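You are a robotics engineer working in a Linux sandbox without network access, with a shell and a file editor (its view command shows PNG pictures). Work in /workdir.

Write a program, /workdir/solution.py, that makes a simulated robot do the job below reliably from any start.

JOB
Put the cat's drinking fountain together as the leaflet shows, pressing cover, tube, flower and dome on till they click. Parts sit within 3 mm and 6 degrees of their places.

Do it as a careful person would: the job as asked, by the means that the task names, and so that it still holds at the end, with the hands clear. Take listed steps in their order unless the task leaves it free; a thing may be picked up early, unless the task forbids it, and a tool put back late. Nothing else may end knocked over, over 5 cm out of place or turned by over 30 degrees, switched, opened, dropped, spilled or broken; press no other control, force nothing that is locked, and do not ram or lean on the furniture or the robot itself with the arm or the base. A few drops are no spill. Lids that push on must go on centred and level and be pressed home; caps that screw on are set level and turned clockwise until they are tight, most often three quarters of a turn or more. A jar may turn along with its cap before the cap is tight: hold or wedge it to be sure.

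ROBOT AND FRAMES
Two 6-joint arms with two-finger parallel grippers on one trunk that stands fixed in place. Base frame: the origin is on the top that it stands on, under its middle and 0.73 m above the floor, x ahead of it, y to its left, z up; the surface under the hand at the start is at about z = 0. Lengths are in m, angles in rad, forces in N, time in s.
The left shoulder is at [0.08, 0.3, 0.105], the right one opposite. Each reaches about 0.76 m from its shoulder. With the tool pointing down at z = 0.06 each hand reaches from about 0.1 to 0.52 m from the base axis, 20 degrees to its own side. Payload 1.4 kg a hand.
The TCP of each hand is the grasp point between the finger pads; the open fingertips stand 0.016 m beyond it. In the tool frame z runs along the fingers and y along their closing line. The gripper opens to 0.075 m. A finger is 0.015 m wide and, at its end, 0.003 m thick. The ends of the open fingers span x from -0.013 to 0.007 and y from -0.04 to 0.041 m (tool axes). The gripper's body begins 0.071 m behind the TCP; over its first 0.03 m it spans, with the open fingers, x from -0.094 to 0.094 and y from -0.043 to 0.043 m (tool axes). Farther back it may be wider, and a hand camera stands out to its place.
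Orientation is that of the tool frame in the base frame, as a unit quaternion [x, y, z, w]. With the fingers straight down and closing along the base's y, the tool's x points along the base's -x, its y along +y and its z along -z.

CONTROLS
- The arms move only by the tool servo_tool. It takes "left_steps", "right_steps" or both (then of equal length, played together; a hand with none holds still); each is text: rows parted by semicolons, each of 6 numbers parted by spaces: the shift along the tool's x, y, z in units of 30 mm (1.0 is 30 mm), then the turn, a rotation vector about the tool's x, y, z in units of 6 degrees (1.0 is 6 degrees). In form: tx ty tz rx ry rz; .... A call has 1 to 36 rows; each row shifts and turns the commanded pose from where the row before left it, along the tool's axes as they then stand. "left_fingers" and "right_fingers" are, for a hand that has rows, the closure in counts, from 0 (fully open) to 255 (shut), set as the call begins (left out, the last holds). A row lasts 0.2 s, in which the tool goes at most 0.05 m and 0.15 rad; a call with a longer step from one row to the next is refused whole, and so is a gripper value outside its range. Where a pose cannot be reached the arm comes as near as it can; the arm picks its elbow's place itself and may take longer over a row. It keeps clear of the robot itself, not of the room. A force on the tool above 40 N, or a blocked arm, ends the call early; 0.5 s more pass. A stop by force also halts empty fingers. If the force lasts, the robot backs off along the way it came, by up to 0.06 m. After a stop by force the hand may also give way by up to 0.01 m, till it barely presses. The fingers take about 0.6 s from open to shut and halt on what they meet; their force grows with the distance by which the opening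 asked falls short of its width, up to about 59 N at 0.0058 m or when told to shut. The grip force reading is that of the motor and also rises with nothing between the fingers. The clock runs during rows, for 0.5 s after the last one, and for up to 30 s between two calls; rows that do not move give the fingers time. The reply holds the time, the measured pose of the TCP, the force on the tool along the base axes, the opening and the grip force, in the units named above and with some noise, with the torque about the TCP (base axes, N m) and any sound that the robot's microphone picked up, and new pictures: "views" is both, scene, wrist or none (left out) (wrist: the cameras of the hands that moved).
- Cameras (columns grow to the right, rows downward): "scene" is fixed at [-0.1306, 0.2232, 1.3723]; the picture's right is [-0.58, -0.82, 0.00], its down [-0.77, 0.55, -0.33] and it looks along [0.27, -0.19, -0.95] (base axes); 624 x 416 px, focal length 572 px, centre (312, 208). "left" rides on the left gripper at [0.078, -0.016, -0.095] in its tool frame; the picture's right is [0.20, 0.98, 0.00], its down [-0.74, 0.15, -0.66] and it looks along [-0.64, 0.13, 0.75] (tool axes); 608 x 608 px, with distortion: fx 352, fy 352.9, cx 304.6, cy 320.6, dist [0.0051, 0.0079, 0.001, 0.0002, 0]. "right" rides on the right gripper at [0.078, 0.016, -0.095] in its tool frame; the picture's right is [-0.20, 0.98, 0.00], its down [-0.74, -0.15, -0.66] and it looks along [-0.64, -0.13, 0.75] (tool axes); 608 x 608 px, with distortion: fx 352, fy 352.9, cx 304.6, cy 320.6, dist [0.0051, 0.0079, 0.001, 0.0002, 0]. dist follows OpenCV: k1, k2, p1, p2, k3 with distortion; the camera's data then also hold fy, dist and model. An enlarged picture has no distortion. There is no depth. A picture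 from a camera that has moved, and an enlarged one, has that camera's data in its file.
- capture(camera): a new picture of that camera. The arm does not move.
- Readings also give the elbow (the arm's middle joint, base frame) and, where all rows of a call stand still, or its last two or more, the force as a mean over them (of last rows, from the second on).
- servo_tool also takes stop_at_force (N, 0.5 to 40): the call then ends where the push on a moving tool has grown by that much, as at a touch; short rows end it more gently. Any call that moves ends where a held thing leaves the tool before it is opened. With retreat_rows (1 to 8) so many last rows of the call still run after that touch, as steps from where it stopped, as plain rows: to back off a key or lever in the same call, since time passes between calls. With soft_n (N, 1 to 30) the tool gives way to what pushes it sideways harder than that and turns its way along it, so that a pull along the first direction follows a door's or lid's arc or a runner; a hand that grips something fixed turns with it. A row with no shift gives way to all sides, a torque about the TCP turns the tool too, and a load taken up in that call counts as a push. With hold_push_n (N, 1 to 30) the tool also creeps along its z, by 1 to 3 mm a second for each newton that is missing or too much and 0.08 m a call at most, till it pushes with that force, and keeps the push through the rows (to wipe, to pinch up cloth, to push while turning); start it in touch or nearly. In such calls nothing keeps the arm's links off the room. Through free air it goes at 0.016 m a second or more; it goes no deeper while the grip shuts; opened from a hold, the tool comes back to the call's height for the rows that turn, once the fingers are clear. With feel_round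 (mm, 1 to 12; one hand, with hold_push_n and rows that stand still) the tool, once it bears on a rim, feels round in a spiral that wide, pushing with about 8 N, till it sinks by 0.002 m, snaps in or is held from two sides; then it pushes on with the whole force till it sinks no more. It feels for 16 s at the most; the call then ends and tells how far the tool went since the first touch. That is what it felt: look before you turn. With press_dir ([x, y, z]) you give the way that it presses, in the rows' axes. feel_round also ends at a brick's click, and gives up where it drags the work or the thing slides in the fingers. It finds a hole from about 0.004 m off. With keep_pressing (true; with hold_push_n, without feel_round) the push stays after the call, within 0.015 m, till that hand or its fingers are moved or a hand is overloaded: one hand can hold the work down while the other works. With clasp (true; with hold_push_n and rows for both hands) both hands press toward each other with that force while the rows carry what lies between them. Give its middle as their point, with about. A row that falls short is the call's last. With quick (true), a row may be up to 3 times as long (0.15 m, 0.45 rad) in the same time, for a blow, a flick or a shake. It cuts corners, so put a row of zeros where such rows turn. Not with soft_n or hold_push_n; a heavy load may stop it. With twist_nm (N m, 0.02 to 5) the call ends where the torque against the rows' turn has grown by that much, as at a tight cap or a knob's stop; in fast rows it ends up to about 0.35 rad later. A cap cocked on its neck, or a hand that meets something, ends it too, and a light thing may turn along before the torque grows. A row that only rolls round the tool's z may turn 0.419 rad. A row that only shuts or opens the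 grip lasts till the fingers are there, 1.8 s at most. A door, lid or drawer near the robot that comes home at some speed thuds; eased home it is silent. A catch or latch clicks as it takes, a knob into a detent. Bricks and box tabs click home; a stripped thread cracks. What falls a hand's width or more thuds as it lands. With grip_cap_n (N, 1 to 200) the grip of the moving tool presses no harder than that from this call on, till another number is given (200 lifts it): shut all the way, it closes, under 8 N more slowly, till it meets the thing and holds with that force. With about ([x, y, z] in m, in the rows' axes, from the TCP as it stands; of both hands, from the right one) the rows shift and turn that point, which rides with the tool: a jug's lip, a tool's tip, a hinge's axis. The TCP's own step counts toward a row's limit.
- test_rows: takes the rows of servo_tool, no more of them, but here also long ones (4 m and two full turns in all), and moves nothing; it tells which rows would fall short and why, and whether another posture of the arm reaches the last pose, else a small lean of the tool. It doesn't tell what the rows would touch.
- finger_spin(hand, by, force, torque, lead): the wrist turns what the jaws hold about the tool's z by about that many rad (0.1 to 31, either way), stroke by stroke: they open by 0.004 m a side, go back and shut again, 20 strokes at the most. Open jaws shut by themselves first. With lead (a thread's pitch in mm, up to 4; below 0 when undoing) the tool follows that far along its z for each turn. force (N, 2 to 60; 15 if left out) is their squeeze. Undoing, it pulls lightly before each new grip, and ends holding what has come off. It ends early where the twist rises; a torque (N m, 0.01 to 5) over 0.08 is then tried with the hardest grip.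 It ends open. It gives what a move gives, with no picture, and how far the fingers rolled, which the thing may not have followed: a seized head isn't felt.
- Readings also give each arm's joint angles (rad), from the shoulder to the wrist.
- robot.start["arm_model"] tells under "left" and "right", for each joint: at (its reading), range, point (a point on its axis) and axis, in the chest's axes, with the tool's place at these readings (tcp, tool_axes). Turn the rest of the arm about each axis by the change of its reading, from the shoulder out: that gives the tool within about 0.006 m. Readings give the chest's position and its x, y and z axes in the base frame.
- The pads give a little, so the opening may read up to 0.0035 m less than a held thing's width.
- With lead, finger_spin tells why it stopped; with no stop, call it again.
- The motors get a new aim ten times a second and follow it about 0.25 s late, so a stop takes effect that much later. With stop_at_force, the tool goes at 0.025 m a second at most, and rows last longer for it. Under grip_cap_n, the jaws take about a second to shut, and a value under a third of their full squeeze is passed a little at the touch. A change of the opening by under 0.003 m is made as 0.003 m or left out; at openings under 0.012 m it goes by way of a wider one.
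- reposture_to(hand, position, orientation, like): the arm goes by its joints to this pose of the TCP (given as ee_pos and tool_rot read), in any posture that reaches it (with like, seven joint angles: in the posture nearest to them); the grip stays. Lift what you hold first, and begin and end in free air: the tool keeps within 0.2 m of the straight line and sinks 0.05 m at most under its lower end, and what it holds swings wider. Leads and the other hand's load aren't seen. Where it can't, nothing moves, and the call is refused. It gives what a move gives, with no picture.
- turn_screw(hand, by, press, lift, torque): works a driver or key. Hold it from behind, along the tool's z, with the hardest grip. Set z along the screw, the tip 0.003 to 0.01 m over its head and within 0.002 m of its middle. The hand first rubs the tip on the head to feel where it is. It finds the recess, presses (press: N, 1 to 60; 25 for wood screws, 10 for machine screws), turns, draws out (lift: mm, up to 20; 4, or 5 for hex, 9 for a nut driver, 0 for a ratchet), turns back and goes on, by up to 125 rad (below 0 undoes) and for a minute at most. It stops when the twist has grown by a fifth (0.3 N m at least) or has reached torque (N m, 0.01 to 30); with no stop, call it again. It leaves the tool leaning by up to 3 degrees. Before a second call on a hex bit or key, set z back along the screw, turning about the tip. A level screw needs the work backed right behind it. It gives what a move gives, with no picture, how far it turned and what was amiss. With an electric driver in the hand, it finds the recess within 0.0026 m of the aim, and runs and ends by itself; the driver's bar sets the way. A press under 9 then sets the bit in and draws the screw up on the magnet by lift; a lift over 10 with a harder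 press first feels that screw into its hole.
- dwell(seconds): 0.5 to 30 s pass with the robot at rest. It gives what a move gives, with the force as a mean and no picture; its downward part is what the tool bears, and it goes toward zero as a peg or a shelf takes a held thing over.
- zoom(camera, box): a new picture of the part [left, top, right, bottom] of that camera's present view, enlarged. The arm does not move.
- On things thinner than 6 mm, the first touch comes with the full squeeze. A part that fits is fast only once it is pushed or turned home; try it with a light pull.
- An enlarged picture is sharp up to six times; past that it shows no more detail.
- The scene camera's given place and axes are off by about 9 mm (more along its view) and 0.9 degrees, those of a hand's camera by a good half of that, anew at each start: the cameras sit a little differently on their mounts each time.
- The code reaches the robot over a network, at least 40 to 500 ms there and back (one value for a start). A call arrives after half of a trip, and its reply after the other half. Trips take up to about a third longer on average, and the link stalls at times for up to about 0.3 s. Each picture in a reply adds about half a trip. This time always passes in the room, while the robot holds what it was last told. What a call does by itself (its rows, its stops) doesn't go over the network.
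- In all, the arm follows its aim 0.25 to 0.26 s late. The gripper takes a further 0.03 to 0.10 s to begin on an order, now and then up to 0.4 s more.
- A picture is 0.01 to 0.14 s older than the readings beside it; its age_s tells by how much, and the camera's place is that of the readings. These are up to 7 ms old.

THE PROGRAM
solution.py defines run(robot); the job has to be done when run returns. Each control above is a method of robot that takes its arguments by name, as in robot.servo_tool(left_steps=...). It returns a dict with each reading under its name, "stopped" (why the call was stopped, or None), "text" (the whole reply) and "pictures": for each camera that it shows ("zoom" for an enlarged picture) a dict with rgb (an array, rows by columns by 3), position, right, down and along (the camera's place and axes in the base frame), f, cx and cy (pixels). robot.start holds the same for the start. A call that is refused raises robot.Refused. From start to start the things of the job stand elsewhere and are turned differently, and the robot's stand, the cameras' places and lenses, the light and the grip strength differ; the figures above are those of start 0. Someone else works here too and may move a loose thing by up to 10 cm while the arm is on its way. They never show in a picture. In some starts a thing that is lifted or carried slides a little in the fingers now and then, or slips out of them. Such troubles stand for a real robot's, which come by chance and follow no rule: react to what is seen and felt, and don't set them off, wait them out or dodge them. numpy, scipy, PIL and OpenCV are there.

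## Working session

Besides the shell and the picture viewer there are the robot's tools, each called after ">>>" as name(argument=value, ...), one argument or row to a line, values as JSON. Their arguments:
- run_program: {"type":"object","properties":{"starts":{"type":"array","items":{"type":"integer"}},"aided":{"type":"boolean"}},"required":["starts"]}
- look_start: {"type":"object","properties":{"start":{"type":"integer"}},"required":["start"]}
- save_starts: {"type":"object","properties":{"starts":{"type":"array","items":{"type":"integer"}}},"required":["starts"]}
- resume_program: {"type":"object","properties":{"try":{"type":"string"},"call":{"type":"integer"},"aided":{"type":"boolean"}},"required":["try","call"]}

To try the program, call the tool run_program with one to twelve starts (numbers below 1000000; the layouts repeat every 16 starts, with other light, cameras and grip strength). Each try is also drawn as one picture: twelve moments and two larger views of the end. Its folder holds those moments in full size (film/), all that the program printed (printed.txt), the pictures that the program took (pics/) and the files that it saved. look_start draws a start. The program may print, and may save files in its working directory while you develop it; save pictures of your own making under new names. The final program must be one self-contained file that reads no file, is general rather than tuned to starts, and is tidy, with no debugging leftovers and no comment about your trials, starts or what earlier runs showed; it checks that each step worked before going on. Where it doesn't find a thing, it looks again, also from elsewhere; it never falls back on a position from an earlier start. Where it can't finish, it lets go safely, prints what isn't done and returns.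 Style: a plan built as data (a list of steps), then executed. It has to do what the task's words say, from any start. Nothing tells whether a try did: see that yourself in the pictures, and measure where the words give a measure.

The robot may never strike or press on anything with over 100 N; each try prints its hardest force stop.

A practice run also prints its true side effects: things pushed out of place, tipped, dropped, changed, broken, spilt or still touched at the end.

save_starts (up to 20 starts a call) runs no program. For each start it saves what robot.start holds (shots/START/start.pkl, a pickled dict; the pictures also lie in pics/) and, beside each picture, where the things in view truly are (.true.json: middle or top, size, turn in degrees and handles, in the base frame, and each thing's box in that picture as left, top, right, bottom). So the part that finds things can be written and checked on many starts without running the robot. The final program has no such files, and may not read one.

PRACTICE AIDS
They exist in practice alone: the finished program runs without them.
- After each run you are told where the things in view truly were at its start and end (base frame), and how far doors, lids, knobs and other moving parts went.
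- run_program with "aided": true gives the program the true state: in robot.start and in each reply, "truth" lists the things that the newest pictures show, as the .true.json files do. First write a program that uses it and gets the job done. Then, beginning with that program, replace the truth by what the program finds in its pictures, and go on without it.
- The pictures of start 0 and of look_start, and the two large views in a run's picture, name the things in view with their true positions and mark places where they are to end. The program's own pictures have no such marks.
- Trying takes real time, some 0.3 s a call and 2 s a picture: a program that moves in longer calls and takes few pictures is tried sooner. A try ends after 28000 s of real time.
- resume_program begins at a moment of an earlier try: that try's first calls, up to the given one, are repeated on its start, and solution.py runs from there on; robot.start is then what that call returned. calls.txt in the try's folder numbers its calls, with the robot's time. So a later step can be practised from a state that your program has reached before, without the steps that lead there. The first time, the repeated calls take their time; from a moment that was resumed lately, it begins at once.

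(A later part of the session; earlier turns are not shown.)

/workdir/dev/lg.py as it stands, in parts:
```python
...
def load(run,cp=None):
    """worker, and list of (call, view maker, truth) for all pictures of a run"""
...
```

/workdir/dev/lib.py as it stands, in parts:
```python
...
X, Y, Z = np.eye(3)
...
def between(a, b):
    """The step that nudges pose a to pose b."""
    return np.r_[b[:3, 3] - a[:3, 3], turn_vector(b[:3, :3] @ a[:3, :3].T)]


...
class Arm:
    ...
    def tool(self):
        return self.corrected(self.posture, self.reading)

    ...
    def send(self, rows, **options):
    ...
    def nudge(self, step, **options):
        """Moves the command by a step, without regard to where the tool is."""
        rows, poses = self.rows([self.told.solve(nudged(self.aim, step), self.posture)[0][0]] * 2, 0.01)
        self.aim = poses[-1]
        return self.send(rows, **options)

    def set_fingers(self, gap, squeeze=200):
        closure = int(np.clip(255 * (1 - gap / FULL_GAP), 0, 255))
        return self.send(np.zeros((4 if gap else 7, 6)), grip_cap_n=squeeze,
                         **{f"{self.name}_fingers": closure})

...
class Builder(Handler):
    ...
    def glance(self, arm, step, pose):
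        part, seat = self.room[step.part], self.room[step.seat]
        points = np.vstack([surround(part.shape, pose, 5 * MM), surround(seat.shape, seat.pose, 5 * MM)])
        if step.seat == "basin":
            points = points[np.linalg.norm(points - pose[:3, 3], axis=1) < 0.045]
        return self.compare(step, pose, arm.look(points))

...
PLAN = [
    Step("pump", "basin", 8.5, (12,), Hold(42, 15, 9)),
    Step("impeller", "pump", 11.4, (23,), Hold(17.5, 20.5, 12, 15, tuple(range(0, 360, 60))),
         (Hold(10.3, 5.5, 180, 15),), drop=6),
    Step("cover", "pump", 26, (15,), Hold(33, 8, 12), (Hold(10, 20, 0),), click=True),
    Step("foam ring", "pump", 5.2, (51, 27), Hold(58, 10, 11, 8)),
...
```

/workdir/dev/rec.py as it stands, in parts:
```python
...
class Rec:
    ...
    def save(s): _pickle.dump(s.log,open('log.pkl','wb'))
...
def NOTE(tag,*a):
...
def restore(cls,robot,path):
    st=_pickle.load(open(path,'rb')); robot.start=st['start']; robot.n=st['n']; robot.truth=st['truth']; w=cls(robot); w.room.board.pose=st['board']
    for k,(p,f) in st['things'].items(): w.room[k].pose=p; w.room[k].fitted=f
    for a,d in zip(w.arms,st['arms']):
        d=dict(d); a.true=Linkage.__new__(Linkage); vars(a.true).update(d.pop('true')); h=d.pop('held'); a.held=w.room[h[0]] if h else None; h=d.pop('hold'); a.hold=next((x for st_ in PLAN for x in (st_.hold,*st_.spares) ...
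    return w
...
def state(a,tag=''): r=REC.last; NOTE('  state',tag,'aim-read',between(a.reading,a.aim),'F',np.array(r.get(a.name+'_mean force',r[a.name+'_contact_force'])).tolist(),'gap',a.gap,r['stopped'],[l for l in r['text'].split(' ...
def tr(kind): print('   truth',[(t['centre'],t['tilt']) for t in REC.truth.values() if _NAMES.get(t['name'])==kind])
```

```bash
cd /workdir && cat src/55_scout.py src/60_handle.py
```

```text
# ---------------------------------------------------------------- looking round

# Tool poses as (heading toward the other arm, radius, height, outward pitch, roll).
LOOKOUTS = [(-4, .36, .135, 4, 0), (40, .42, .18, 20, 0), (48, .31, .165, 6, 0), (60, .27, .16, 0, 80),
            (-10, .31, .18, 10, 110), (-20, .19, .16, 0, -45), (10, .23, .16, 0, -80),
            (40, .19, .16, 0, -80), (90, .23, .18, 10, -80), (60, .27, .18, 10, -80),
            (20, .42, .18, 20, -110)]
PARKED = (-5, .26, .16, 0, 0)


class Scout:
    """Moves the two arms through free air and looks at things."""

    def __init__(self, robot):
        self.room = Room()
        self.arms = left, right = Arm(robot, "left"), Arm(robot, "right")
        left.other, right.other = right, left

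    def travel(self, arm, goal, onward=(), make_way=True):
        """Takes the arm to a posture, round whatever is in the way, provided that it could go on
        from there to the onward tool poses. The other arm may make way."""
        try:
            route = Space(self.room, arm).route(goal)
            legs = list(zip(route, route[1:]))
            arm.test([*(posture for leg in legs for posture in sweep(*leg, 0.05)),
                      *(arm.true.solve(tool, goal)[0][0] for tool in onward)])
        except NoWay:
            if not make_way or arm.other.held or self.parked(arm.other):
                raise
            self.park(arm.other)
            return self.travel(arm, goal, onward, make_way=False)
        arm.follow([posture for leg in legs for posture in (*sweep(*leg, 0.028), leg[1], leg[1])][:-1])

    def parked(self, arm):
        return np.abs(arm.posture - arm.posture_at(*PARKED)).max() < 0.1

    def park(self, arm):
        if not self.parked(arm):
            self.travel(arm, arm.posture_at(*PARKED), make_way=False)

    def tour(self):
        """Pictures of the whole table, from the hands that are free."""
        views = []
        for arm in self.arms:
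            for lookout in (*LOOKOUTS, PARKED) * (not arm.held):
                with suppress(NoWay):
                    self.travel(arm, arm.posture_at(*lookout))
                    views.append(arm.look())
        return views

    def recalibrate(self, views, sightings):
        calibrate(self.arms, [sighting for sighting in sightings if len(sighting[2]) > 1])
        for view in views:
            view.arm.place_view(view)

    def survey(self):
        """Finds all things, and from their pictures the errors of the arms."""
        for arm in self.arms:
            arm.measure_mount()
        self.understand(self.tour())

    def understand(self, views):
        room, basin, best = self.room, self.room.basin, None
        top = TopView(views, BOARD_TOP + basin.shape.height)
        for _, (guess,) in top.candidates("basin", top.covered(room.cloud(), True), 3):
            basin.pose = shifted(guess, Z * BOARD_TOP)
            sighting = room.sightings(basin, views, doubt_of([14 * MM, 14 * MM, 8 * MM], 2.5 * DEG))
            best = sighting if best is None or len(sighting[2]) > len(best[2]) else best
            if len(best[2]) > 5:
                break
        self.recalibrate(views, [best])
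        room.find(basin, TopView(views, BOARD_TOP + basin.shape.height), views)
        room.find(room.board, TopView(views, BOARD_TOP), views)
        top = TopView(views, 0.025)
        for thing in room.things.values():
            if thing.shape.radius > 0.05 and thing is not basin:
                room.find(thing, top, views)
        level = [thing for thing in (room.board, *room.standing())
                 if thing.pose is not None and angle(thing.pose[:3, 2], Z) < 2 * DEG]
        self.recalibrate(views, [room.sightings(thing, views, doubt_of(4 * MM, 0.8 * DEG, spin_doubt(thing.shape) / 8))
                                 for thing in level])
        for thing in room.board, *room.standing():
            thing.pose = room.examine(thing, thing.pose, views, 3 * MM, 0.5 * DEG).pose
        for thing, height in (room.board, 0), (basin, BOARD_TOP):
            thing.pose = frame([*thing.pose[:2, 3], height], swing(thing.pose[:3, 2], Z) @ thing.pose[:3, :3])
        top = TopView(views, 0.025)
        for thing in room.things.values():
            if thing.pose is None:
                room.find(thing, top, views)

    def vantage(self, arm, targets, elevation=55, apart=(), distance=0.19):
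        """Takes the arm's camera where it has a good view of the targets (shape, pose): from
        about that elevation, and across the lines of sight from the eyes in apart."""
        middle = np.mean([carry(pose, Z * shape.height / 2) for shape, pose in targets], 0)
        cameras = arm.true.pose(arm.lookouts) @ arm.mount
        outward = cameras[:, :3, 3] - middle
        lines = unit(outward)
        merits = -(((np.linalg.norm(outward, axis=1) - distance) / 0.08) ** 2
                   + (np.arccos(-np.sum(lines * cameras[:, :3, 2], 1)) / (24 * DEG)) ** 4
                   + ((np.arcsin(lines[:, 2]) / DEG - elevation) / 16) ** 2
                   + sum(2.5 * (lines @ unit(eye - middle)) ** 2 for eye in apart)
                   + 1.5 * np.linalg.norm((arm.lookouts - arm.posture) * JOINT_SWEEP, axis=1))
        space, solids, options = Space(self.room, arm), self.room.solids() + list(targets), []
        solids = [(shape, pose) for shape, pose in solids if np.linalg.norm(pose[:3, 3] - middle) < 0.15]
        for k in np.argsort(-merits)[:400]:
            if space.for_posture(arm.lookouts[k]) > 0.02:
                camera = arm.camera(arm.true.pose(arm.lookouts[k]))
                options.append((merits[k] + 6 * min(camera.share_seen(*target, solids) for target in targets), k))
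            if len(options) == 40:
                break
        for _, k in sorted(options, reverse=True)[:4]:
            try:
                return self.travel(arm, arm.lookouts[k])
            except NoWay:
                continue
        raise NoWay(f"the {arm.name} camera finds no place to look from")

    def nearest_arm(self, place):
        free = [arm for arm in self.arms if not arm.held]
        return min(free, key=lambda arm: np.linalg.norm(arm.told.points[0] - place))

    def inspect(self, thing):
        """Measures a loose thing from close by, from two sides; tells whether it was there."""
        room, shape, arm, views = self.room, thing.shape, self.nearest_arm(thing.middle), []
        for _ in range(2):
            self.vantage(arm, [(shape, thing.pose)], 50, [view.eye for view in views], 0.17 + shape.radius)
            views.append(arm.look(surround(shape, thing.pose, 12 * MM)))
        fit = room.examine(thing, thing.pose, views, 3 * MM, min(6 * DEG, 2 * MM / shape.radius))
        if fit is None or fit.support < 0.5:
            NOTE("doubtful", thing, fit, [])
            guesses = [shifted(pose, thing.middle * [1, 1, 0]) for pose in footprints(thing.kind)[1]]
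            fit = room.best_way(thing, guesses, views)
        NOTE("inspect", thing, fit, views[-1:])
        if fit is None or fit.support < 0.42:
            thing.pose = None
            return False
        thing.pose = fit.pose
        return True

    def look_about(self, place):
        """Pictures of the surroundings of a place, from three sides."""
        arm, views = self.nearest_arm(place), []
        for _ in range(3):
            with suppress(NoWay):
                self.vantage(arm, [(SHAPES["plate"], frame(place * [1, 1, 0]))], 70,
                             [view.eye for view in views[::2]], 0.3)
                views += [arm.look(), arm.look(surround(SHAPES["plate"], frame(place * [1, 1, 0]), 0.035))]
        return views

    def seek(self, thing):
        """Makes sure of where a loose thing is, looking farther and farther afield if need be."""
        if thing.pose is not None:
            thing.last_seen = thing.middle
            if self.inspect(thing):
                return
        for near in [True] * (thing.last_seen is not None) + [False]:
            views = self.look_about(thing.last_seen) if near else self.tour()
            for fit in self.room.suspects(thing, TopView(views, 0.02), views)[:3]:
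                thing.pose = fit.pose
                NOTE("suspect", thing, fit, [])
                if self.inspect(thing):
                    return
        raise Mishap(f"the {thing.kind} is nowhere to be seen")


def surround(shape, pose, margin):
    """Points that mark out a thing with some room round it."""
    return (carry(pose, shape.corners)[:, None] + margin * np.vstack([np.eye(3), -np.eye(3)])).reshape(-1, 3)


def NOTE(*a):
    pass


# ---------------------------------------------------------------- picking up and handing over

PAD = np.array([1, 0, 12]) * MM         # the point between the fingertips that takes hold
BACK = frame(-0.04 * Z)                 # from a grasp to where the hand waits before it
PITCH_CHANGES = (0, 3, -3, 6, -6, 10, -10, 15, -15, 22, -22, *range(30, 340, 15))


@dataclass(frozen=True)
class Hold:
    """A way to take a thing: across a width (mm) at a height on its axis (mm), best with the tool
    tipped by the pitch (degrees) from straight down that axis."""
    width: float
    height: float
    pitch: float
    squeeze: float = 25
    spins: tuple = tuple(range(0, 360, 15))
    offset: float = 0

    def opening(self, spare):
        return min((self.width + spare) * MM, FULL_GAP)


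@lru_cache(None)
def grips(kind, hold):
    """The poses in the tool's axes in which a thing can be so held, and the drawback of each."""
    shape, found, drawbacks = SHAPES[kind], [], []
    place, blocks = np.array([hold.offset, 0, hold.height]) * MM, hand_blocks(round(hold.width + 1))
    for change in PITCH_CHANGES:
        tipped = turn((180 - hold.pitch - change) * DEG * Y)
        for shallow in 0, 2:
            poses = [frame(PAD + shallow * MM * Z) @ inverse(frame(place, turn(spin * DEG * Z) @ tipped)) @ flip
                     for flip in shape.flips for spin in hold.spins]
            if least_distance(blocks, carry(poses[0], shape.skin), 0) > -0.5 * MM:
                found += poses
                drawbacks += [min(abs(change), 360 - change, 20) / 25 + 0.3 * shallow] * len(poses)
    return np.array(found), np.array(drawbacks)


def right_way_up(shape, grip):
    """The same grip, with the end of a two-ended thing that is nearer the hand as its top."""
    return min((grip @ flip for flip in shape.flips), key=lambda option: option[2, 2])


def footing(arm):
    """The pose, in the tool's axes, of the spot on which the load would be stood. If the load
    is held very steeply it is let go a little tipped, so that the hand stays off the board."""
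    axis, origin = arm.grip[:3, 2], arm.grip[:3, 3]
    righting = turn(unit(np.cross(axis, -Z)) * max(angle(axis, -Z) - 33 * DEG, 0))
    depth = np.min((carry(arm.grip, arm.held.shape.corners) - origin) @ righting @ axis)
    return frame(origin + depth * righting @ axis, righting @ arm.grip[:3, :3])


@dataclass
class Grasp:
    arm: Arm
    hold: Hold
    grip: np.ndarray
    opening: float
    posture: np.ndarray         # in which the arm waits before the thing
    merit: float


def ease(linkage, postures):
    """How far postures are from the joints' limits, from 0 (at one) to 1 (well away)."""
    room = np.minimum(postures - linkage.limits[:, 0], linkage.limits[:, 1] - postures)
    return np.clip(room / 0.25, 0, 1).min(-1)


def within_reach(arm, tools, *shifts):
    """For tool poses and each shift of them: the postures, and the least ease (0 if out of reach)."""
    if not len(tools):
        return np.zeros((0, 6)), np.zeros(0)
    postures, reached = arm.true.solve(tools)
    least = ease(arm.true, postures) * reached
    for shift in shifts:
        kept = np.flatnonzero(least)
        moved = tools[kept].copy()
        moved[:, :3, 3] += (np.zeros((len(tools), 3)) + shift)[kept]
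        if len(kept):
            others, reached = arm.true.solve(moved, postures[kept])
            least[kept] = np.minimum(least[kept], ease(arm.true, others) * reached)
    return postures, least


class Handler(Scout):
    """Takes things into the fingers, passes them on and stands them down."""

    def grasps(self, thing, pose, hold):
        """The ways in which either arm can take a thing at that pose, the best first."""
        options, drawbacks = grips(thing.kind, hold)
        tools = pose @ np.linalg.inv(options)
        kept = tools[:, 2, 2] < -0.55
        tools, options, drawbacks, found = tools[kept], options[kept], drawbacks[kept], []
        for arm in self.arms:
            ahead = tools[:, :3, 3] - (tools @ BACK)[:, :3, 3]
            hovers, eases = within_reach(arm, tools @ BACK, ahead, ahead + 0.025 * Z)
            merits = eases - drawbacks - 0.3 * (1 + tools[:, 2, 2]) - arm.bad_luck(hovers)
            space = Space(self.room, arm, [thing], alone=True)
            for k in [k for k in np.argsort(-merits) if eases[k]][:250]:
                for spare in 16, 8:
                    clear = space.for_hand(tools[k], hold.opening(spare))
                    if clear > 0.7 * MM:
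                        merit = merits[k] + min(clear / (6 * MM), 1) + spare / 32
                        found.append(Grasp(arm, hold, options[k], hold.opening(spare), hovers[k], merit))
                    if clear > 5 * MM or clear < -8 * MM:
                        break
        return sorted(found, key=lambda grasp: -grasp.merit)

    def take(self, thing, grasp):
        """Closes the fingers on a thing, after a last look at it from close by."""
        arm, shape, giver = grasp.arm, thing.shape, grasp.arm.other
        handed = giver.held is thing
        pose = giver.tool @ giver.grip if handed else thing.pose
        arm.failures.append(grasp.posture)
        arm.set_fingers(grasp.opening)
        tool = pose @ inverse(grasp.grip)
        self.travel(arm, grasp.posture, [tool @ frame(0.002 * Z), shifted(tool, 0.025 * Z * (not handed))])
        arm.settle(tool @ BACK, 3 * MM)
        view = arm.look(surround(shape, pose, 8 * MM))
        view.blockers = [body for body in view.blockers if body[0] is not shape]
        doubt = doubt_of(2.2 * MM, min(3 * DEG, 1 * MM / shape.radius), spin_doubt(shape) / 4,
                         pose[:3, :3], Z * shape.height / 2)
        fit = locate([view], shape, pose, doubt, self.room.solids(thing))
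        NOTE("take", thing, fit, [view], between(pose, fit.pose))
        if fit.support < 0.4:
            raise Mishap(f"the {thing.kind} is no longer where it was")
        tool = fit.pose @ inverse(grasp.grip)
        arm.settle(tool @ frame(-0.016 * Z))
        arm.reach(tool)
        NOTE("reached", between(arm.tool, tool))
        if np.linalg.norm(between(arm.tool, tool)[:3]) < 3 * MM:
            arm.set_fingers(0, grasp.hold.squeeze)
        NOTE("gap", arm.gap)
        if abs(arm.gap / MM - grasp.hold.width + 0.5) > 2.6:
            arm.set_fingers(grasp.opening)
            arm.glide(tool @ BACK)
            raise Mishap(f"the fingers did not close on the {thing.kind}")
        arm.failures.pop()
        arm.held, arm.hold, arm.grip = thing, grasp.hold, right_way_up(shape, grasp.grip)
        thing.pose = None
        if handed:
            giver.held = None
            giver.set_fingers(giver.hold.opening(14))
            giver.glide(giver.tool @ BACK)
        else:
            arm.glide(shifted(arm.tool, 0.025 * Z))
        self.measure_grip(arm)

    def measure_grip(self, arm):
        """Looks at what the hand holds, to see how it sits in the fingers."""
        thing, tool = arm.held, arm.tool
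        view = arm.look(surround(thing.shape, tool @ arm.grip, 8 * MM))
        lever = tool[:3, :3] @ (PAD - arm.grip[:3, 3])
        for slack in 1, 2.5:
            doubt = doubt_along(tool[:3, :3], np.array([2 * slack, 0.5, 2 * slack]) * MM,
                                np.array([1.5, 5 * slack, 1.5]) * DEG, lever)
            fit = locate([view], thing.shape, tool @ arm.grip, doubt)
            NOTE("grip", thing, fit, [view], between(arm.grip, inverse(tool) @ fit.pose))
            if fit.support > 0.48:
                arm.grip = inverse(tool) @ fit.pose
                return

    def meetings(self, giver, hold, suits):
        """Postures in which the giver can offer its load, each with the other hand's grasp."""
        taker, thing, random = giver.other, giver.held, np.random.default_rng(0)
        blocks, skin = hand_blocks(round(hold.opening(12) / MM)), hand_skin(round(giver.gap / MM))
        options, drawbacks = grips(thing.kind, hold)
        clear = np.array([least_distance(blocks, carry(grip @ inverse(giver.grip), skin), 5 * MM)
                          if suits(taker, grip) else 0 for grip in options])
        options, drawbacks = options[clear > 1.5 * MM], (drawbacks - clear / (5 * MM))[clear > 1.5 * MM]
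        if not len(options):
            return
        postures = random.uniform(*(giver.told.limits.T + [[0.15], [-0.15]]), (300000, 6))
        poses = giver.true.pose(postures) @ giver.grip
        kept = np.flatnonzero(np.all(np.abs(poses[:, :3, 3] - [0.27, 0, 0.21]) < [0.08, 0.1, 0.06], 1))
        offers, picks = random.choice(kept, 12000), random.integers(len(options), size=12000)
        tools = poses[offers] @ np.linalg.inv(options)[picks]
        kept = tools[:, :3, 2] @ unit(np.array([0.5, -taker.side, -0.8])) > 0.5
        postures, picks, tools = postures[offers[kept]], picks[kept], tools[kept]
        hovers, eases = within_reach(taker, tools @ BACK, (tools - tools @ BACK)[:, :3, 3])
        merits = (eases + ease(giver.true, postures) - drawbacks[picks] - taker.bad_luck(hovers)
                  - 0.5 * (tools[:, 2, 2] + giver.true.pose(postures)[:, 2, 2]))
        spaces = [Space(self.room, arm, alone=True) for arm in (giver, taker)]
        for k in [k for k in np.argsort(-merits) if eases[k]][:150]:
            apart = np.linalg.norm(giver.bones(postures[k])[:, None] - taker.bones(hovers[k]), axis=2).min()
            clear = min(spaces[0].for_posture(postures[k]), spaces[1].for_posture(hovers[k]))
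            if apart > 2 * ARM_RADIUS + 0.05 and clear > 0.02:
                yield postures[k], Grasp(taker, hold, options[picks[k]], hold.opening(12), hovers[k], merits[k])

    def hand_over(self, giver, hold, suits):
        """Passes the load to the other hand, in a grip that suits; tells whether there was a way."""
        for posture, grasp in islice(self.meetings(giver, hold, suits), 0, 40, 4):
            NOTE("meeting", posture.round(2).tolist(), grasp.posture.round(2).tolist(), grasp.merit)
            with suppress(NoWay):
                self.park(grasp.arm)
                self.travel(giver, posture)
                self.measure_grip(giver)
                self.take(giver.held, grasp)
                return True
        return False

    def free_spots(self, arm):
        """Poses in which the arm can stand its load upright on the board, the handiest first."""
        shape, space = arm.held.shape, Space(self.room, arm, alone=True)
        places = np.mgrid[0.18:0.48:0.02, -0.34:0.35:0.02, BOARD_TOP:1].reshape(3, -1).T
        places = places[np.argsort(np.linalg.norm(places - [0.3, 0.17 * arm.side, 0], axis=1))]
        places = places[space.tree.query(places + Z * 0.01)[0] > min(shape.radius, 0.04) + 0.015]
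        for place in places[:120]:
            poses = np.array([frame(place, turn(spin * DEG * Z)) for spin in range(0, 360, 20)])
            tools = poses @ inverse(footing(arm))
            postures, eases = within_reach(arm, frame(0.03 * Z) @ tools, -0.03 * Z)
            for k in np.argsort(0.2 * np.abs(postures[:, 5]) - eases)[:9]:
                corners = carry(poses[k], shape.corners)
                if (eases[k] > 0.3 and np.all(self.room.floor(corners) > 0)
                        and space.tree.query(corners)[0].min() > 0.015
                        and space.for_hand(tools[k], arm.hold.opening(10)) > 0.7 * MM
                        and space.for_posture(postures[k]) > 0.012):
                    yield poses[k], postures[k]
                    if shape.fold in (0, 6):
                        break

    def stand_down(self, arm, pose, posture):
        """Stands the load on a free spot."""
        self.travel(arm, posture, [pose @ inverse(footing(arm))])
        self.measure_grip(arm)
        tool = pose @ inverse(footing(arm))
        arm.settle(shifted(tool, 0.015 * Z), 2 * MM)
        arm.reach(shifted(tool, -0.5 * MM * Z))
        self.release(arm, pose)

    def release(self, arm, pose):
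        """Lets go of the load, which stands at that pose, and lifts the hand clear."""
        arm.let_go().pose = pose
        arm.set_fingers(arm.hold.opening(8))
        arm.glide(shifted(arm.tool, 0.02 * Z))
```

```bash
cd /workdir && cat src/70_build.py; cat build.sh dev/rec.py dev/x3.py dev/show.py dev/lg.py dev/syn.py dev/cal.py
```

```text
# ---------------------------------------------------------------- putting parts in place

@dataclass(frozen=True)
class Step:
    """One step of the leaflet. Heights are in mm."""
    part: str
    seat: str               # the thing that the part is lined up with
    height: float           # of the part above its seat, when it is home
    hovers: tuple           # the heights above home at which it is lined up
    hold: Hold              # how the part is held to put it in place
    spares: tuple = ()      # how it is picked up if it does not stand upright
    click: bool = False     # whether it has to be pressed home
    drop: float = 0         # how far above home it is let go
    wide: bool = False      # whether it hides the seat from the camera of the hand that holds it


class Builder(Handler):
    """Lines parts up over their seats, and sets or presses them down."""

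    def homes(self, step):
        """The poses in which a step's part is in its place."""
        seat = self.room[step.seat]
        place = carry(seat.pose, Z * step.height * MM)
        if step.part.endswith("filter"):
            sides = [frame(place, seat.pose[:3, :3] @ turn(spin * Z)) @ frame(FILTER_OFFSET * MM * X)
                     for spin in (0, np.pi)]
            taken = [thing.pose for thing in self.room.standing() if thing.kind == "filter" and thing.fitted]
            return [side for side in sides if all(side[:3, 0] @ other[:3, 0] < 0 for other in taken)]
        spins = (80, 90, 100, 260, 270, 280) if step.part == "dish" else range(0, 360, 10)
        return [frame(place, turn(spin * DEG * Z)) for spin in spins]

    def placing(self, arm, step, grip, space):
        """The best home pose for a part so held (None if out of reach), and the hand's room there."""
        homes = self.homes(step)
        tools = np.array([shifted(home, Z * step.drop * MM) @ inverse(grip) for home in homes])
        postures, eases = within_reach(arm, tools, Z * (step.hovers[0] - step.drop + 4) * MM)
        merits = eases - 0.3 * np.abs(postures[:, 5])
        options = [(-np.inf, None, -np.inf, 0)]
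        for k in [k for k in np.argsort(-merits)[:8] if eases[k]]:
            clear = space.for_hand(tools[k], step.hold.opening(6))
            options.append((merits[k] + min(clear / (3 * MM), 1), homes[k], clear, eases[k]))
        return max(options, key=lambda option: option[0])[1:]

    def judge(self, step):
        """A test of whether a part in some grip of some arm can be put in place."""
        part, verdicts = self.room[step.part], {}
        spaces = {arm: Space(self.room, arm, [part], alone=True) for arm in self.arms}

        def suits(arm, grip, planned=True):
            grip = right_way_up(part.shape, grip)
            key = arm, tuple((grip if part.shape.fold in (1, 2) else grip[:, 2:]).round(3).flat)
            if key not in verdicts and angle(grip[:3, 2], -Z) < 35 * DEG:
                verdicts[key] = self.placing(arm, step, grip, spaces[arm])[1:]
            clear, at_ease = verdicts.get(key, (-1, 0))
            return clear > 0.5 * MM and at_ease > 0.35 if planned else clear > -2 * MM
        return suits

    def final_grasp(self, step, pose, suits):
        """The best grasp, if there is one, in which a part at that pose can go straight to its place."""
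        grasps = self.grasps(self.room[step.part], pose, step.hold)
        return next((grasp for grasp in grasps if suits(grasp.arm, grasp.grip)), None)

    def first_grasp(self, step, suits):
        """The best grasp of a part where it lies, even if the grip has to be changed afterwards."""
        part = self.room[step.part]
        final = self.final_grasp(step, part.pose, suits)
        if final and final.merit > 1:
            return final
        options = [(final.merit + 0.7, final)] if final else []
        for hold in step.hold, *step.spares:
            handicap = 0.6 if step.spares and hold is step.hold else 0
            options += [(grasp.merit - handicap, grasp) for grasp in self.grasps(part, part.pose, hold)[:1]]
        if not options:
            raise Mishap(f"the {step.part} cannot be reached")
        return max(options, key=lambda option: option[0])[1]

    def pick_up(self, step, suits):
        """Picks a part up with the best grasp that the arms have a way to."""
        for _ in range(25):
            with suppress(NoWay):
                return self.take(self.room[step.part], self.first_grasp(step, suits))
        raise Mishap(f"there is no way to the {step.part}")

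    def change_grip(self, arm, step, suits):
        """Stands the load down where it can be taken better, or passes it to the other hand."""
        def upright_in(_, grip):
            return angle(grip[:3, 2], -Z) < 35 * DEG

        if angle(arm.grip[:3, 2], -Z) < 55 * DEG:
            for pose, posture in islice(self.free_spots(arm), 60):
                final = self.final_grasp(step, pose, suits)
                if final and final.merit > 1.3:
                    with suppress(NoWay):
                        return self.stand_down(arm, pose, posture)
        wishes = [(step.hold, suits), (step.hold, upright_in)]
        wishes += [(hold, lambda *_: True) for hold in (*step.spares, step.hold)]
        if not any(self.hand_over(arm, *wish) for wish in wishes):
            raise Mishap(f"there is no way to get a better grip on the {step.part}")

    def fetch(self, step):
        """Gets a step's part into a hand, in a grip that lets it be put in place; gives the arm."""
        part, suits = self.room[step.part], self.judge(step)
        for _ in range(6):
            arm = next((arm for arm in self.arms if arm.held is part), None)
            if arm is None:
                self.seek(part)
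                self.pick_up(step, suits)
            elif arm.hold is step.hold and suits(arm, arm.grip, planned=False):
                return arm
            else:
                self.change_grip(arm, step, suits)
        raise Mishap(f"the {step.part} cannot be taken in a grip that suits")

    def compare(self, step, pose, view):
        """Where one picture shows the part, counted from where it shows the seat."""
        part, seat = self.room[step.part], self.room[step.seat]
        others = self.room.solids(seat, part)
        own = view.arm.held is part
        blockers, view.blockers = view.blockers, [body for body in view.blockers if body[0] is not part.shape]
        doubt = doubt_of(2.5 * MM, 0.5 * DEG, spin_doubt(seat.shape) / 8, seat.pose[:3, :3], Z * seat.shape.height)
        base = locate([view], seat.shape, seat.pose, doubt, others + [(part.shape, pose)])
        doubt = doubt_of((1 if own else 2.5) * MM, 1.5 * DEG, spin_doubt(part.shape) / 4, pose[:3, :3])
        fit = locate([view], part.shape, pose, doubt, others + [(seat.shape, base.pose)])
        mouth = Z * step.height * MM if step.seat in ("basin", "dish") else Z * seat.shape.height
        error = carry(seat.pose, mouth) - carry(base.pose, mouth)
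        SHOT("compare", view, [(part.shape, fit.pose), (seat.shape, base.pose)], others, round(fit.support, 2), fit.count, round(base.support, 2), base.count, error, between(pose, shifted(fit.pose, error)))
        view.blockers = blockers
        if min(fit.support, base.support) < 0.4 or min(fit.count, base.count) < 25:
            return None
        effect = np.c_[np.eye(3), np.cross(np.eye(3), base.pose[:3, :3] @ mouth).T]
        line = (pose[:3, 3] - view.eye) * 0.008
        doubt = fit.doubt + doubt_of(0.15 * MM, 0.4 * DEG, 0.4 * DEG)
        doubt[:3, :3] += effect @ base.doubt @ effect.T + np.outer(line, line)
        return Fit(shifted(fit.pose, error), fit.support, fit.count, doubt)

    def glance(self, arm, step, pose):
        part, seat = self.room[step.part], self.room[step.seat]
        points = np.vstack([surround(part.shape, pose, 5 * MM), surround(seat.shape, seat.pose, 5 * MM)])
        if step.seat == "basin":
            points = points[np.linalg.norm(points - pose[:3, 3], axis=1) < 0.045]
        return self.compare(step, pose, arm.look(points))

    def line_up(self, arm, step, home):
        """Brings the held part exactly over its home; gives the tool's pose for the part at home."""
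        part, seat, observer = arm.held, self.room[step.seat], arm.other
        grip, doubt = arm.grip, doubt_of(3 * MM, 0.7 * DEG, 1 * DEG)
        for stage, hover in enumerate(step.hovers):
            goal = shifted(home, Z * hover * MM)
            for attempt in range(4):
                arm.settle(goal @ inverse(grip))
                pose, fits, eyes = arm.tool @ arm.grip, [], [arm.camera(arm.tool).eye]
                if stage == attempt == 0:
                    targets = [(part.shape, pose), (seat.shape, seat.pose)]
                    self.vantage(observer, targets, 20 if step.wide else 45, [] if step.wide else eyes, 0.22)
                    if step.wide:
                        fits.append(self.glance(observer, step, pose))
                        self.vantage(observer, targets, 20, [observer.camera(observer.tool).eye], 0.22)
                fits += [self.glance(viewer, step, pose) for viewer in (observer, arm)[:2 - step.wide]]
                if not any(fits):
                    raise Mishap(f"the {step.part} and its seat cannot be seen")
                fit = fuse(arm.tool @ grip, doubt, list(filter(None, fits)))
                change = between(arm.tool @ grip, fit.pose)
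                grip, doubt = inverse(arm.tool) @ fit.pose, fit.doubt + doubt_of(0.6 * MM, 0.2 * DEG, 0.2 * DEG)
                if part.shape.fold != 1:
                    home = frame(home[:3, 3], swing(fit.pose[:3, 2], Z) @ fit.pose[:3, :3])
                    goal = shifted(home, Z * hover * MM)
                NOTE("change", change, between(fit.pose, goal))
                if np.linalg.norm(change[:2]) < 0.8 * MM and np.linalg.norm(change[3:]) < 1.2 * DEG:
                    break
        return home, home @ inverse(grip)


def SHOT(*a):
    pass


FILTER_TAB = Hold(4, 13, 15, 25, (90, 270), 8)

PLAN = [
    Step("pump", "basin", 8.5, (12,), Hold(42, 15, 9)),
    Step("impeller", "pump", 11.4, (23,), Hold(17.5, 20.5, 12, 15, tuple(range(0, 360, 60))),
         (Hold(10.3, 5.5, 180, 15),), drop=6),
    Step("cover", "pump", 26, (15,), Hold(33, 8, 12), (Hold(10, 20, 0),), click=True),
    Step("foam ring", "pump", 5.2, (51, 27), Hold(58, 10, 11, 8)),
    Step("tube", "cover", 14, (15,), Hold(16, 40, 14), (Hold(16, 16, 90), Hold(16, 16, 270)), click=True),
    Step("dish", "tube", 3.7, (61,), Hold(38, 18, 18), wide=True),
    Step("first filter", "dish", 3.5, (28, 15), FILTER_TAB),
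    Step("second filter", "dish", 3.5, (28, 15), FILTER_TAB),
    Step("plate", "tube", 23, (42,), Hold(34, 17.5, 18), wide=True),
    Step("flower", "tube", 48, (16,), Hold(24, 18.5, 18), (Hold(24, 3.5, 180),), click=True),
    Step("dome", "flower", 18, (14,), Hold(32, 7, 18), click=True),
]
#!/bin/bash
# build.sh [extra files...] : concatenates src into dev/lib.py and solution.py
cd /workdir; cat src/*.py > dev/lib.py; cat src/*.py "$@" > solution.py


import pickle as _pickle, time as _time, os as _os
np.set_printoptions(precision=1,suppress=True,linewidth=170)
_U=np.array([MM,MM,MM,DEG,DEG,DEG])
_NAMES={'fountain basin':'basin','cordless pump':'pump','impeller':'impeller','impeller cover':'cover','foam ring':'foam ring','riser tube':'tube','filter dish':'dish','carbon filter':'filter','drinking plate':'plate','flower spout':'flower','flower dome':'dome'}
class Rec:
    def __init__(s,robot): s.robot=robot; s.start=robot.start; s.Refused=robot.Refused; s.log=[('start',{},robot.start)]; s.truth={}; s.n=0; s.t=0; globals()['REC']=s
    def __getattr__(s,name):
        if name.startswith('__'): raise AttributeError(name)
        def call(**kw):
            r=getattr(s.robot,name)(**kw); s.log.append((name,kw,r)); s.n+=1; s.t=r.get('time',s.t); s.last=r
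            for t in r.get('truth') or []: s.truth[t['name'],t['centre'][1]>0 if t['name']=='carbon filter' else 0]=t
            return r
        return call
    def save(s): _pickle.dump(s.log,open('log.pkl','wb'))
def _draw(v,items,others=()):
    a=np.clip(v.rgb*(150/max(40,np.percentile(v.rgb,85))),0,255).astype(np.uint8)
    for k,(sh,T) in enumerate(items):
        pts,tan=v.visible_edges(sh,T,[it for j,it in enumerate(items) if j!=k]+list(others))
        if not len(pts): continue
        o,d,_,_=edge_terms(v,pts,tan,T)
        for u,dd in zip(v.project(carry(T,pts)),d): cv2.circle(a,tuple((u*16).astype(int)),20,(0,255,0) if dd<1.2 else (255,0,0),-1,cv2.LINE_AA,4)
    return a
_N=[0]
def _shot(tag,v,items,others=()):
    _N[0]+=1; cv2.imwrite('d%03d_%s.jpg'%(_N[0],tag.replace(' ','_')),_draw(v,items,others)[...,::-1]); return _N[0]
def _true(thing,pose):
    ts=[t for t in REC.truth.values() if _NAMES.get(t['name'])==thing.kind]
    if not ts: return ''
    m=carry(pose,Z*thing.shape.height/2); t=min(ts,key=lambda t:np.linalg.norm(m-t['centre']))
    return 'err%s tilt %.1f/%d'%((m-t['centre'])/MM,angle(pose[:3,2],Z)/DEG,t['tilt'])
def NOTE(tag,*a):
    out=[]
    if len(a)>2 and isinstance(a[0],Thing):
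        thing,fit,views=a[:3]; a=a[3:]; out+=[thing.kind]
        if fit: out+=['sup %.2f n%d'%(fit.support,fit.count),_true(thing,fit.pose),'pic',*[_shot(tag+'_'+thing.kind,v,[(thing.shape,fit.pose)]) for v in views]]
    for x in a:
        if isinstance(x,np.ndarray) and x.shape==(6,): x=x/_U
        elif isinstance(x,np.ndarray) and x.shape==(3,): x=x/MM
        elif isinstance(x,float): x=round(x,4)
        out.append(x)
    print('#%d t%.0f'%(REC.n,REC.t),tag,*out,flush=True)
def checkpoint(w,name):
    rs=[a.robot for a in w.arms]
    for a in w.arms: a.robot=None; a.__dict__.pop('lookouts',None)
    st=dict(n=REC.n,truth=REC.truth,things={k:(t.pose,t.fitted) for k,t in w.room.things.items()},board=w.room.board.pose,start=REC.start,
        arms=[dict(true=vars(a.true),held=[k for k,t in w.room.things.items() if t is a.held],hold=a.hold and vars(a.hold),**{k:getattr(a,k) for k in ('mount_error','finger_mount','grip','aim','reading','posture','gap')}) for a in w.arms])
    _pickle.dump(st,open('cp_%s.pkl'%name.replace(' ','_'),'wb'))
    for a,r in zip(w.arms,rs): a.robot=r
    print('CHECKPOINT',name,'call',REC.n)
def restore(cls,robot,path):
    st=_pickle.load(open(path,'rb')); robot.start=st['start']; robot.n=st['n']; robot.truth=st['truth']; w=cls(robot); w.room.board.pose=st['board']
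    for k,(p,f) in st['things'].items(): w.room[k].pose=p; w.room[k].fitted=f
    for a,d in zip(w.arms,st['arms']):
        d=dict(d); a.true=Linkage.__new__(Linkage); vars(a.true).update(d.pop('true')); h=d.pop('held'); a.held=w.room[h[0]] if h else None; h=d.pop('hold'); a.hold=next((x for st_ in PLAN for x in (st_.hold,*st_.spares) if vars(x)==h),None); vars(a).update(d)
    return w
def SHOT(tag,v,items,others,*a): NOTE(tag,v.arm.name,'pic',_shot(tag,v,items,others),*a)
def state(a,tag=''): r=REC.last; NOTE('  state',tag,'aim-read',between(a.reading,a.aim),'F',np.array(r.get(a.name+'_mean force',r[a.name+'_contact_force'])).tolist(),'gap',a.gap,r['stopped'],[l for l in r['text'].split('\n') if not l.startswith(('left_','right_','chest','time')) and 'joints allow' not in l and l.strip()])
def tr(kind): print('   truth',[(t['centre'],t['tilt']) for t in REC.truth.values() if _NAMES.get(t['name'])==kind])
def over(w,a,step):
    home,*m=w.placing(a,step,a.grip,Space(w.room,a,[],True)); print('merit',m)
    w.travel(a,a.true.solve(shifted(home,Z*(step.hovers[0]+3)*MM)@inverse(a.grip))[0][0])
    return w.line_up(a,step,home)
def letgo(w,a,step,home):
    a.nudge(between(a.aim,a.reading)); th=a.let_go(); a.set_fingers(min(FULL_GAP,(step.hold.width+7)*MM)); th.pose=home; th.fitted=True
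    a.glide(shifted(a.tool,Z*.022)); w.glance(a.other,step,home); tr(th.kind)
def tryit(f,*a):
    for k in range(3):
        try: return f(*a)
        except Mishap as e: NOTE('MISHAP',str(e))
    raise Exception('gave up')
def run(robot):
    robot=Rec(robot); w=restore(Builder,robot,'/workdir/runs/017_start1/cp_impeller.pkl'); t=_time.time()
    try:
        step=PLAN[2]; a=tryit(w.fetch,step); home,tool=over(w,a,step); _pickle.dump((home,tool),open('ht.pkl','wb')); checkpoint(w,'cover over')
        a.glide(tool); NOTE('down',between(a.tool,tool)); state(a); w.glance(a.other,step,a.tool@a.grip); tr('cover')
        for k in range(2):
            a.nudge(np.r_[0,0,-.005,0,0,0]); NOTE('down',between(a.tool,tool)); state(a)
        w.glance(a.other,step,a.tool@a.grip); tr('cover'); checkpoint(w,'cover down')
        for n in (10,20,30):
            a.send(np.zeros((15,6)),hold_push_n=n,press_dir=(-Z@a.tool[:3,:3]).tolist()); NOTE('press',n,between(a.tool,tool)); state(a)
            w.glance(a.other,step,a.tool@a.grip); tr('cover'); tr('basin')
    finally: robot.save()
import sys,glob
from mont import *
run=sys.argv[1]; d=glob.glob(f'/workdir/runs/{run}')[0]; size=int(sys.argv[2]); fs=[]
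for a in sys.argv[3:]:
    if '-' in a and a[0].isdigit(): lo,hi=map(int,a.split('-')); fs+=[f for k in range(lo,hi+1) for f in glob.glob(f'{d}/d{k:03d}_*')]
    elif a.isdigit(): fs+=glob.glob(f'{d}/d{int(a):03d}_*')
    else: fs+=sorted(glob.glob(f'{d}/{a}'))
mont([np.array(Image.open(f).convert('RGB')) for f in fs],'/workdir/pics/a.png',cols=min(len(fs),max(1,1600//size)),size=size,tags=[f.split('/')[-1][:-4] for f in fs])
from geo import *
import glob,sys,os
np.set_printoptions(precision=2,suppress=True,linewidth=170)
U=np.array([MM,MM,MM,DEG,DEG,DEG])
exec(open('/workdir/dev/rec.py').read())
class Dummy: pass
def load(run,cp=None):
    """worker, and list of (call, view maker, truth) for all pictures of a run"""
    d=glob.glob(f'/workdir/runs/{run}')[0]; log=pickle.load(open(d+'/log.pkl','rb'))
    cp=glob.glob(f'/workdir/runs/{cp}')[0] if cp else d+'/cp_survey.pkl'
    w=restore(Builder,Dummy(),cp); n0=pickle.load(open(cp,'rb'))['n'] if not cp.startswith(d) else 0
    for a in w.arms: a.held=None
    out={}; tr=dict(pickle.load(open(cp,'rb'))['truth']); last=None
    for i,(name,kw,r) in enumerate(log):
        for t in r.get('truth') or []: tr[t['name'],t['centre'][1]>0 if t['name']=='carbon filter' else 0]=t
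        if 'left_ee_pos' in r and name!='start': last=r
        if name in('zoom','capture') and last is not None:
            def mk(r=r,kw=kw,last=last):
                for a in w.arms: a.read(last)
                a=w.arms[kw['camera']=='right']; return a.view_of(list(r['pictures'].values())[0])
            out[i+n0]=(mk,dict(tr))
    return w,out
def tru(tr,kind): return [t for t in tr.values() if NAMES.get(t['name'])==kind][0]
from lg import *
import json
def synth(s):
    rb=Dummy(); rb.start=pickle.load(open(f'/workdir/shots/{s}/start.pkl','rb')); w=Builder(rb); room=w.room
    ts={}
    for f in glob.glob(f'/workdir/shots/{s}/pics/*.true.json'):
        for t in json.load(open(f))['things']: ts[t['name'],t['centre'][1]>0 if t['name']=='carbon filter' else 0]=t
    b=ts['drying board',0]; room.board.pose=frame([*b['centre'][:2],0],turn(Z*(b['yaw']+90)*DEG))
    for (n,side),t in ts.items():
        k=NAMES.get(n)
        if not k: continue
        th=room[('first filter' if side else 'second filter') if k=='filter' else k]; c=np.array(t['centre']); R=turn(Z*t['yaw']*DEG)
        if t['tilt']>=45: R=R@turn(Y*t['tilt']*DEG)
        elif t['tilt']>1:
            P=frame(c-Z*th.shape.height/2,R); o=room.resting(th.shape,P)[-1]; d=unit(o[:3,2]*[1,1,0]) if angle(o[:3,2],Z)>.01 else -X
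            R=turn(np.cross(Z,d)*t['tilt']*DEG)@R
        th.pose=frame(c-R[:,2]*th.shape.height/2,R)
    return w
from geo import *
np.set_printoptions(precision=2,suppress=True,linewidth=170)
def calib(par,make,fixed,obs,widths=(12,10,8,6,5,4,3,2,2,1.5,1.5,1.5),sd=1.0,tilt=3):
    """obs: list of [views, pose, others]"""
    par=dict(par); names=[k for k in par if k not in fixed]; p0=dict(par); priors=[o[1].copy() for o in obs]
    for w in widths:
        sh=make(par); alts=[make({**par,k:par[k]+1e-4}) for k in names]
        n=6*len(obs)+len(names); H=np.zeros((n,n)); b=np.zeros(n); sup=[]
        for i,o in enumerate(obs):
            T=o[1]; B=np.linalg.inv(doubt_of(0.01,tilt*DEG,(10 if sh.fold else 0)*DEG,T[:3,:3])); ii=np.arange(6*i,6*i+6); H[np.ix_(ii,ii)]+=B; b[ii]+=B@between(T,priors[i])
            for v in o[0]:
                eye=carry(inverse(T),v.eye); P_,Tn=sh.edges(eye); ok=~v.hidden(carry(T,P_),[(sh,T)]+list(o[2]))
                off,d,sl,_=edge_terms(v,P_[ok],Tn[ok],T); JV=[]
                for a in alts:
                    Q=a.edges(eye)[0]
                    JV.append(np.sum(sl[:,:3]*((Q-P_)[ok]@T[:3,:3].T),1)/1e-4 if len(Q)==len(P_) else 0*off)
                Jm=np.c_[sl,np.array(JV).T]; idx=np.r_[ii,np.arange(n-len(names),n)]; ww=w*min(1,max(0.4,v.f/1000)) if w>3 else w
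                wt=np.maximum(1-(d/ww)**2,0)**2/(0.3*ww)**2*0.3
                H[np.ix_(idx,idx)]+=Jm.T@(Jm*wt[:,None]); b[idx]+=Jm.T@(wt*off); sup.append(np.mean(np.exp(-.5*d**2)))
        idx=np.arange(n-len(names),n); H[idx,idx]+=1/sd**2; b[idx]+=np.array([p0[k]-par[k] for k in names])/sd**2
        x=np.linalg.solve(H,b); C=np.linalg.inv(H)
        for k,dx in zip(names,x[idx]): par[k]+=dx
        for i,o in enumerate(obs): o[1]=nudged(o[1],x[6*i:6*i+6])
    print('  ',', '.join('%s=%.2f(%.2f)'%(k,par[k],np.sqrt(C[j,j])) for k,j in zip(names,idx)),np.round(sup,2))
    return par
from scipy.ndimage import maximum_filter
def votes(obs,rr,zz,tol=0.7,n=72):
    a=np.linspace(0,2*np.pi,n,endpoint=False); R,Zz=np.meshgrid(rr,zz); tot=[]
    for o in obs:
        T=o[1]
        for v in o[0]:
            P_=np.concatenate([R[...,None,None]*polar(1,a),np.broadcast_to(Zz[...,None,None],R.shape+(n,1))],-1).reshape(-1,3)*MM
            Tn=np.tile(np.c_[polar(1,a+np.pi/2),0*a],(R.size,1))
            off,d,_=v.match(carry(T,P_),Tn@T[:3,:3].T); tot.append(np.exp(-.5*(d/tol)**2).reshape(R.shape+(n,)).mean(-1))
    return np.array(tot)
def peaks(obs,rr,zz,top=12,**kw):
    V=votes(obs,rr,zz,**kw); S=V.mean(0); k=np.argwhere((S==maximum_filter(S,5))); k=k[np.argsort(-S[k[:,0],k[:,1]])][:top]
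    print('   ',' '.join('(%.1f,%.1f:%.2f)'%(rr[j],zz[i],S[i,j]) for i,j in k)); return S
```

```bash
cd /workdir && ls runs | tail -8; python - <<'E'
import pickle,glob
log=pickle.load(open(sorted(glob.glob('runs/02*/log.pkl'))[-1],'rb'))
for n,kw,r in log:
    if 'snap' in r.get('text',''):
        print(n,kw); print(r['text']); print([k for k in r])
E
cat all.txt | head -30
```

```text
015_start1
016_start1
017_start1
018_start1
019_start1
020_start1
021_start1
022_start1
servo_tool {'left_steps': '0.0000 0.0000 0.0000 0.0000 0.0000 0.0000; 0.0000 0.0000 0.0000 0.0000 0.0000 0.0000; 0.0000 0.0000 0.0000 0.0000 0.0000 0.0000; 0.0000 0.0000 0.0000 0.0000 0.0000 0.0000; 0.0000 0.0000 0.0000 0.0000 0.0000 0.0000; 0.0000 0.0000 0.0000 0.0000 0.0000 0.0000; 0.0000 0.0000 0.0000 0.0000 0.0000 0.0000; 0.0000 0.0000 0.0000 0.0000 0.0000 0.0000; 0.0000 0.0000 0.0000 0.0000 0.0000 0.0000; 0.0000 0.0000 0.0000 0.0000 0.0000 0.0000; 0.0000 0.0000 0.0000 0.0000 0.0000 0.0000; 0.0000 0.0000 0.0000 0.0000 0.0000 0.0000; 0.0000 0.0000 0.0000 0.0000 0.0000 0.0000; 0.0000 0.0000 0.0000 0.0000 0.0000 0.0000; 0.0000 0.0000 0.0000 0.0000 0.0000 0.0000', 'hold_push_n': 20, 'press_dir': [0.2463659124520924, -0.009482515057221079, 0.9691304964192491]}
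time: 552.4
left_ee_pos: [0.3708, -0.0216, 0.0625]
left_tool_rot: [0.521, 0.838, -0.08, 0.14]
left_contact_force: [-0.7, 1.0, 20.2]
left_mean force: [0.54, -0.48, 17.6]
left_ft_torque: [0.23, 0.31, 0.0]
left_finger_gap: 0.0322
left_grip_force: 21.4
left_joint angles: [0.799, 0.569, 0.0, 1.333, 0.929, 1.485, -0.3]
left_elbow: [0.173, 0.184, 0.328]
right_ee_pos: [0.3023, -0.1085, 0.1531]
right_tool_rot: [0.877, -0.293, 0.154, -0.348]
right_contact_force: [1.5, 0.8, 0.6]
right_mean force: [1.38, 1.17, 1.24]
right_ft_torque: [0.0, 0.03, -0.06]
right_finger_gap: 0.0236
right_grip_force: 0.2
right_joint angles: [0.798, -0.557, 0.0, 2.4, 0.518, 1.546, -1.689]
right_elbow: [-0.0231, -0.3848, 0.3289]
left joints allow a turn about the tool's z of: [1.745, -2.443]
chest position: [0.0, -0.0001, 0.105]
chest axes: [[1.0, 0.0, 0.0002], [0.0, 1.0, 0.0], [-0.0002, 0.0, 1.0]]
heard: snap
['stopped', 'text', 'time', 'left_ee_pos', 'left_tool_rot', 'left_contact_force', 'left_mean force', 'left_ft_torque', 'left_finger_gap', 'left_grip_force', 'left_joint angles', 'left_elbow', 'right_ee_pos', 'right_tool_rot', 'right_contact_force', 'right_mean force', 'right_ft_torque', 'right_finger_gap', 'right_grip_force', 'right_joint angles', 'right_elbow', "left joints allow a turn about the tool's z of", 'chest position', 'chest axes', 'heard', 'truth', 'pictures']
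--- 0 {'position': [-0.1306, 0.2232, 1.3723], 'right': [-0.5792, -0.8152, 0.0], 'down': [-0.7705, 0.5474, -0.3266], 'along': [0.2662, -0.1892, -0.9452], 'f': 571.5, 'cx': 312.0, 'cy': 208.0, 'age_s': 0.023}
   cordless pump [0.155, -0.083, 0.021] [0.042, 0.042, 0.029] 130.0 22 [-0.004, 0.045]
   impeller [0.284, -0.184, 0.021] [0.018, 0.018, 0.024] -172.0 0 [0.009, 0.034]
   foam ring [0.152, -0.219, 0.016] [0.058, 0.058, 0.019] 16.0 13 [-0.001, 0.033]
   filter dish [0.441, 0.268, 0.022] [0.167, 0.167, 0.025] 129.0 0 [0.009, 0.034]
   carbon filter [0.225, 0.333, 0.019] [0.067, 0.141, 0.02] 41.0 0 [0.009, 0.029]
   carbon filter [0.234, -0.354, 0.019] [0.067, 0.141, 0.02] -23.0 0 [0.009, 0.029]
   drinking plate [0.4, -0.225, 0.021] [0.18, 0.18, 0.024] -90.0 0 [0.009, 0.033]
   impeller cover [0.191, -0.017, 0.021] [0.033, 0.033, 0.024] -180.0 0 [0.009, 0.033]
   riser tube [0.23, -0.238, 0.017] [0.016, 0.016, 0.058] 67.0 90 [0.009, 0.025]
   flower spout [0.181, 0.186, 0.022] [0.074, 0.068, 0.026] 64.0 0 [0.009, 0.035]
   flower dome [0.226, -0.157, 0.018] [0.032, 0.032, 0.018] 7.0 0 [0.009, 0.027]
   fountain leaflet [0.615, -0.164, 0.133] [0.42, 0.193, 0.265] -91.0 0 [0.0, 0.265]
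   fountain basin [0.375, -0.015, 0.047] [0.18, 0.18, 0.076] -90.0 0 [0.009, 0.085]
   drying board [0.33, -0.015, 0.012] [0.74, 0.33, 0.023] -90.0 0 [0.0, 0.023]
   linen napkin
--- 1 {'position': [-0.1186, -0.8592, 0.3438], 'right': [0.9098, -0.4149, 0.0], 'down': [-0.1041, -0.2282, -0.968], 'along': [0.4017, 0.8808, -0.2509], 'f': 512.8, 'cx': 312.0, 'cy': 208.0, 'age_s': 0.12}
   cordless pump [0.263, 0.215, 0.024] [0.042, 0.042, 0.029] 132.0 0 [0.009, 0.038]
   impeller [0.241, -0.109, 0.021] [0.018, 0.018, 0.024] 37.0 0 [0.009, 0.034]
   foam ring [0.106, -0.119, 0.01] [0.058, 0.058, 0.019] 18.0 0 [0.0, 0.019]
   filter dish [0.449, 0.222, 0.022] [0.167, 0.167, 0.025] -22.0 0 [0.009, 0.034]
   carbon filter [0.243, 0.307, 0.019] [0.067, 0.141, 0.02] 90.0 0 [0.009, 0.029]
   carbon filter [0.243, -0.337, 0.019] [0.067, 0.141, 0.02] -90.0 0 [0.009, 0.029]
   drinking plate [0.4, -0.225, 0.021] [0.18, 0.18, 0.024] -90.0 0 [0.009, 0.033]
   impeller cover [0.154, -0.246, 0.018] [0.033, 0.033, 0.024] 13.0 23 [-0.001, 0.036]
   riser tube [0.129, 0.225, 0.008] [0.016, 0.016, 0.058] -100.0 90 [0.0, 0.016]
   flower spout [0.094, 0.08, 0.013] [0.074, 0.068, 0.026] 105.0 0 [0.0, 0.026]
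   flower dome [0.275, -0.22, 0.018] [0.032, 0.032, 0.018] 74.0 0 [0.009, 0.027]
   fountain leaflet [0.632, -0.186, 0.133] [0.42, 0.193, 0.265] -91.0 0 [0.0, 0.265]
   fountain basin [0.375, -0.015, 0.047] [0.18, 0.18, 0.076] -90.0 0 [0.009, 0.085]
```

```bash
cd /workdir && cat > dev/x4.py <<'E'
def run(robot):
    robot=Rec(robot); w=restore(Builder,robot,'/workdir/runs/022_start1/cp_cover_down.pkl'); home,tool=_pickle.load(open('/workdir/runs/022_start1/ht.pkl','rb'))
    try:
        step=PLAN[2]; a=w.arms[0]
        r=a.set_fingers(0,50); state(a,'squeeze'); print(r['left_grip_force'])
        for n in (12,16,20,25):
            r=a.send(np.zeros((10,6)),hold_push_n=n,press_dir=(-Z@a.tool[:3,:3]).tolist()); NOTE('press',n,between(a.tool,tool)); state(a)
            if 'snap' in r['text']: break
        for k in range(2):
            a.send(np.zeros((3,6))); NOTE('rest',between(a.tool,tool)); state(a)
        a.aim=a.reading
        for k in range(6):
            a.nudge(np.r_[0,0,.005,0,0,0]); NOTE('up',between(a.tool,tool)); state(a)
        w.glance(a.other,step,home); tr('cover'); tr('pump'); tr('basin')
    finally: robot.save()
E
./build.sh dev/rec.py dev/x4.py
```

```text
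(no output)
```

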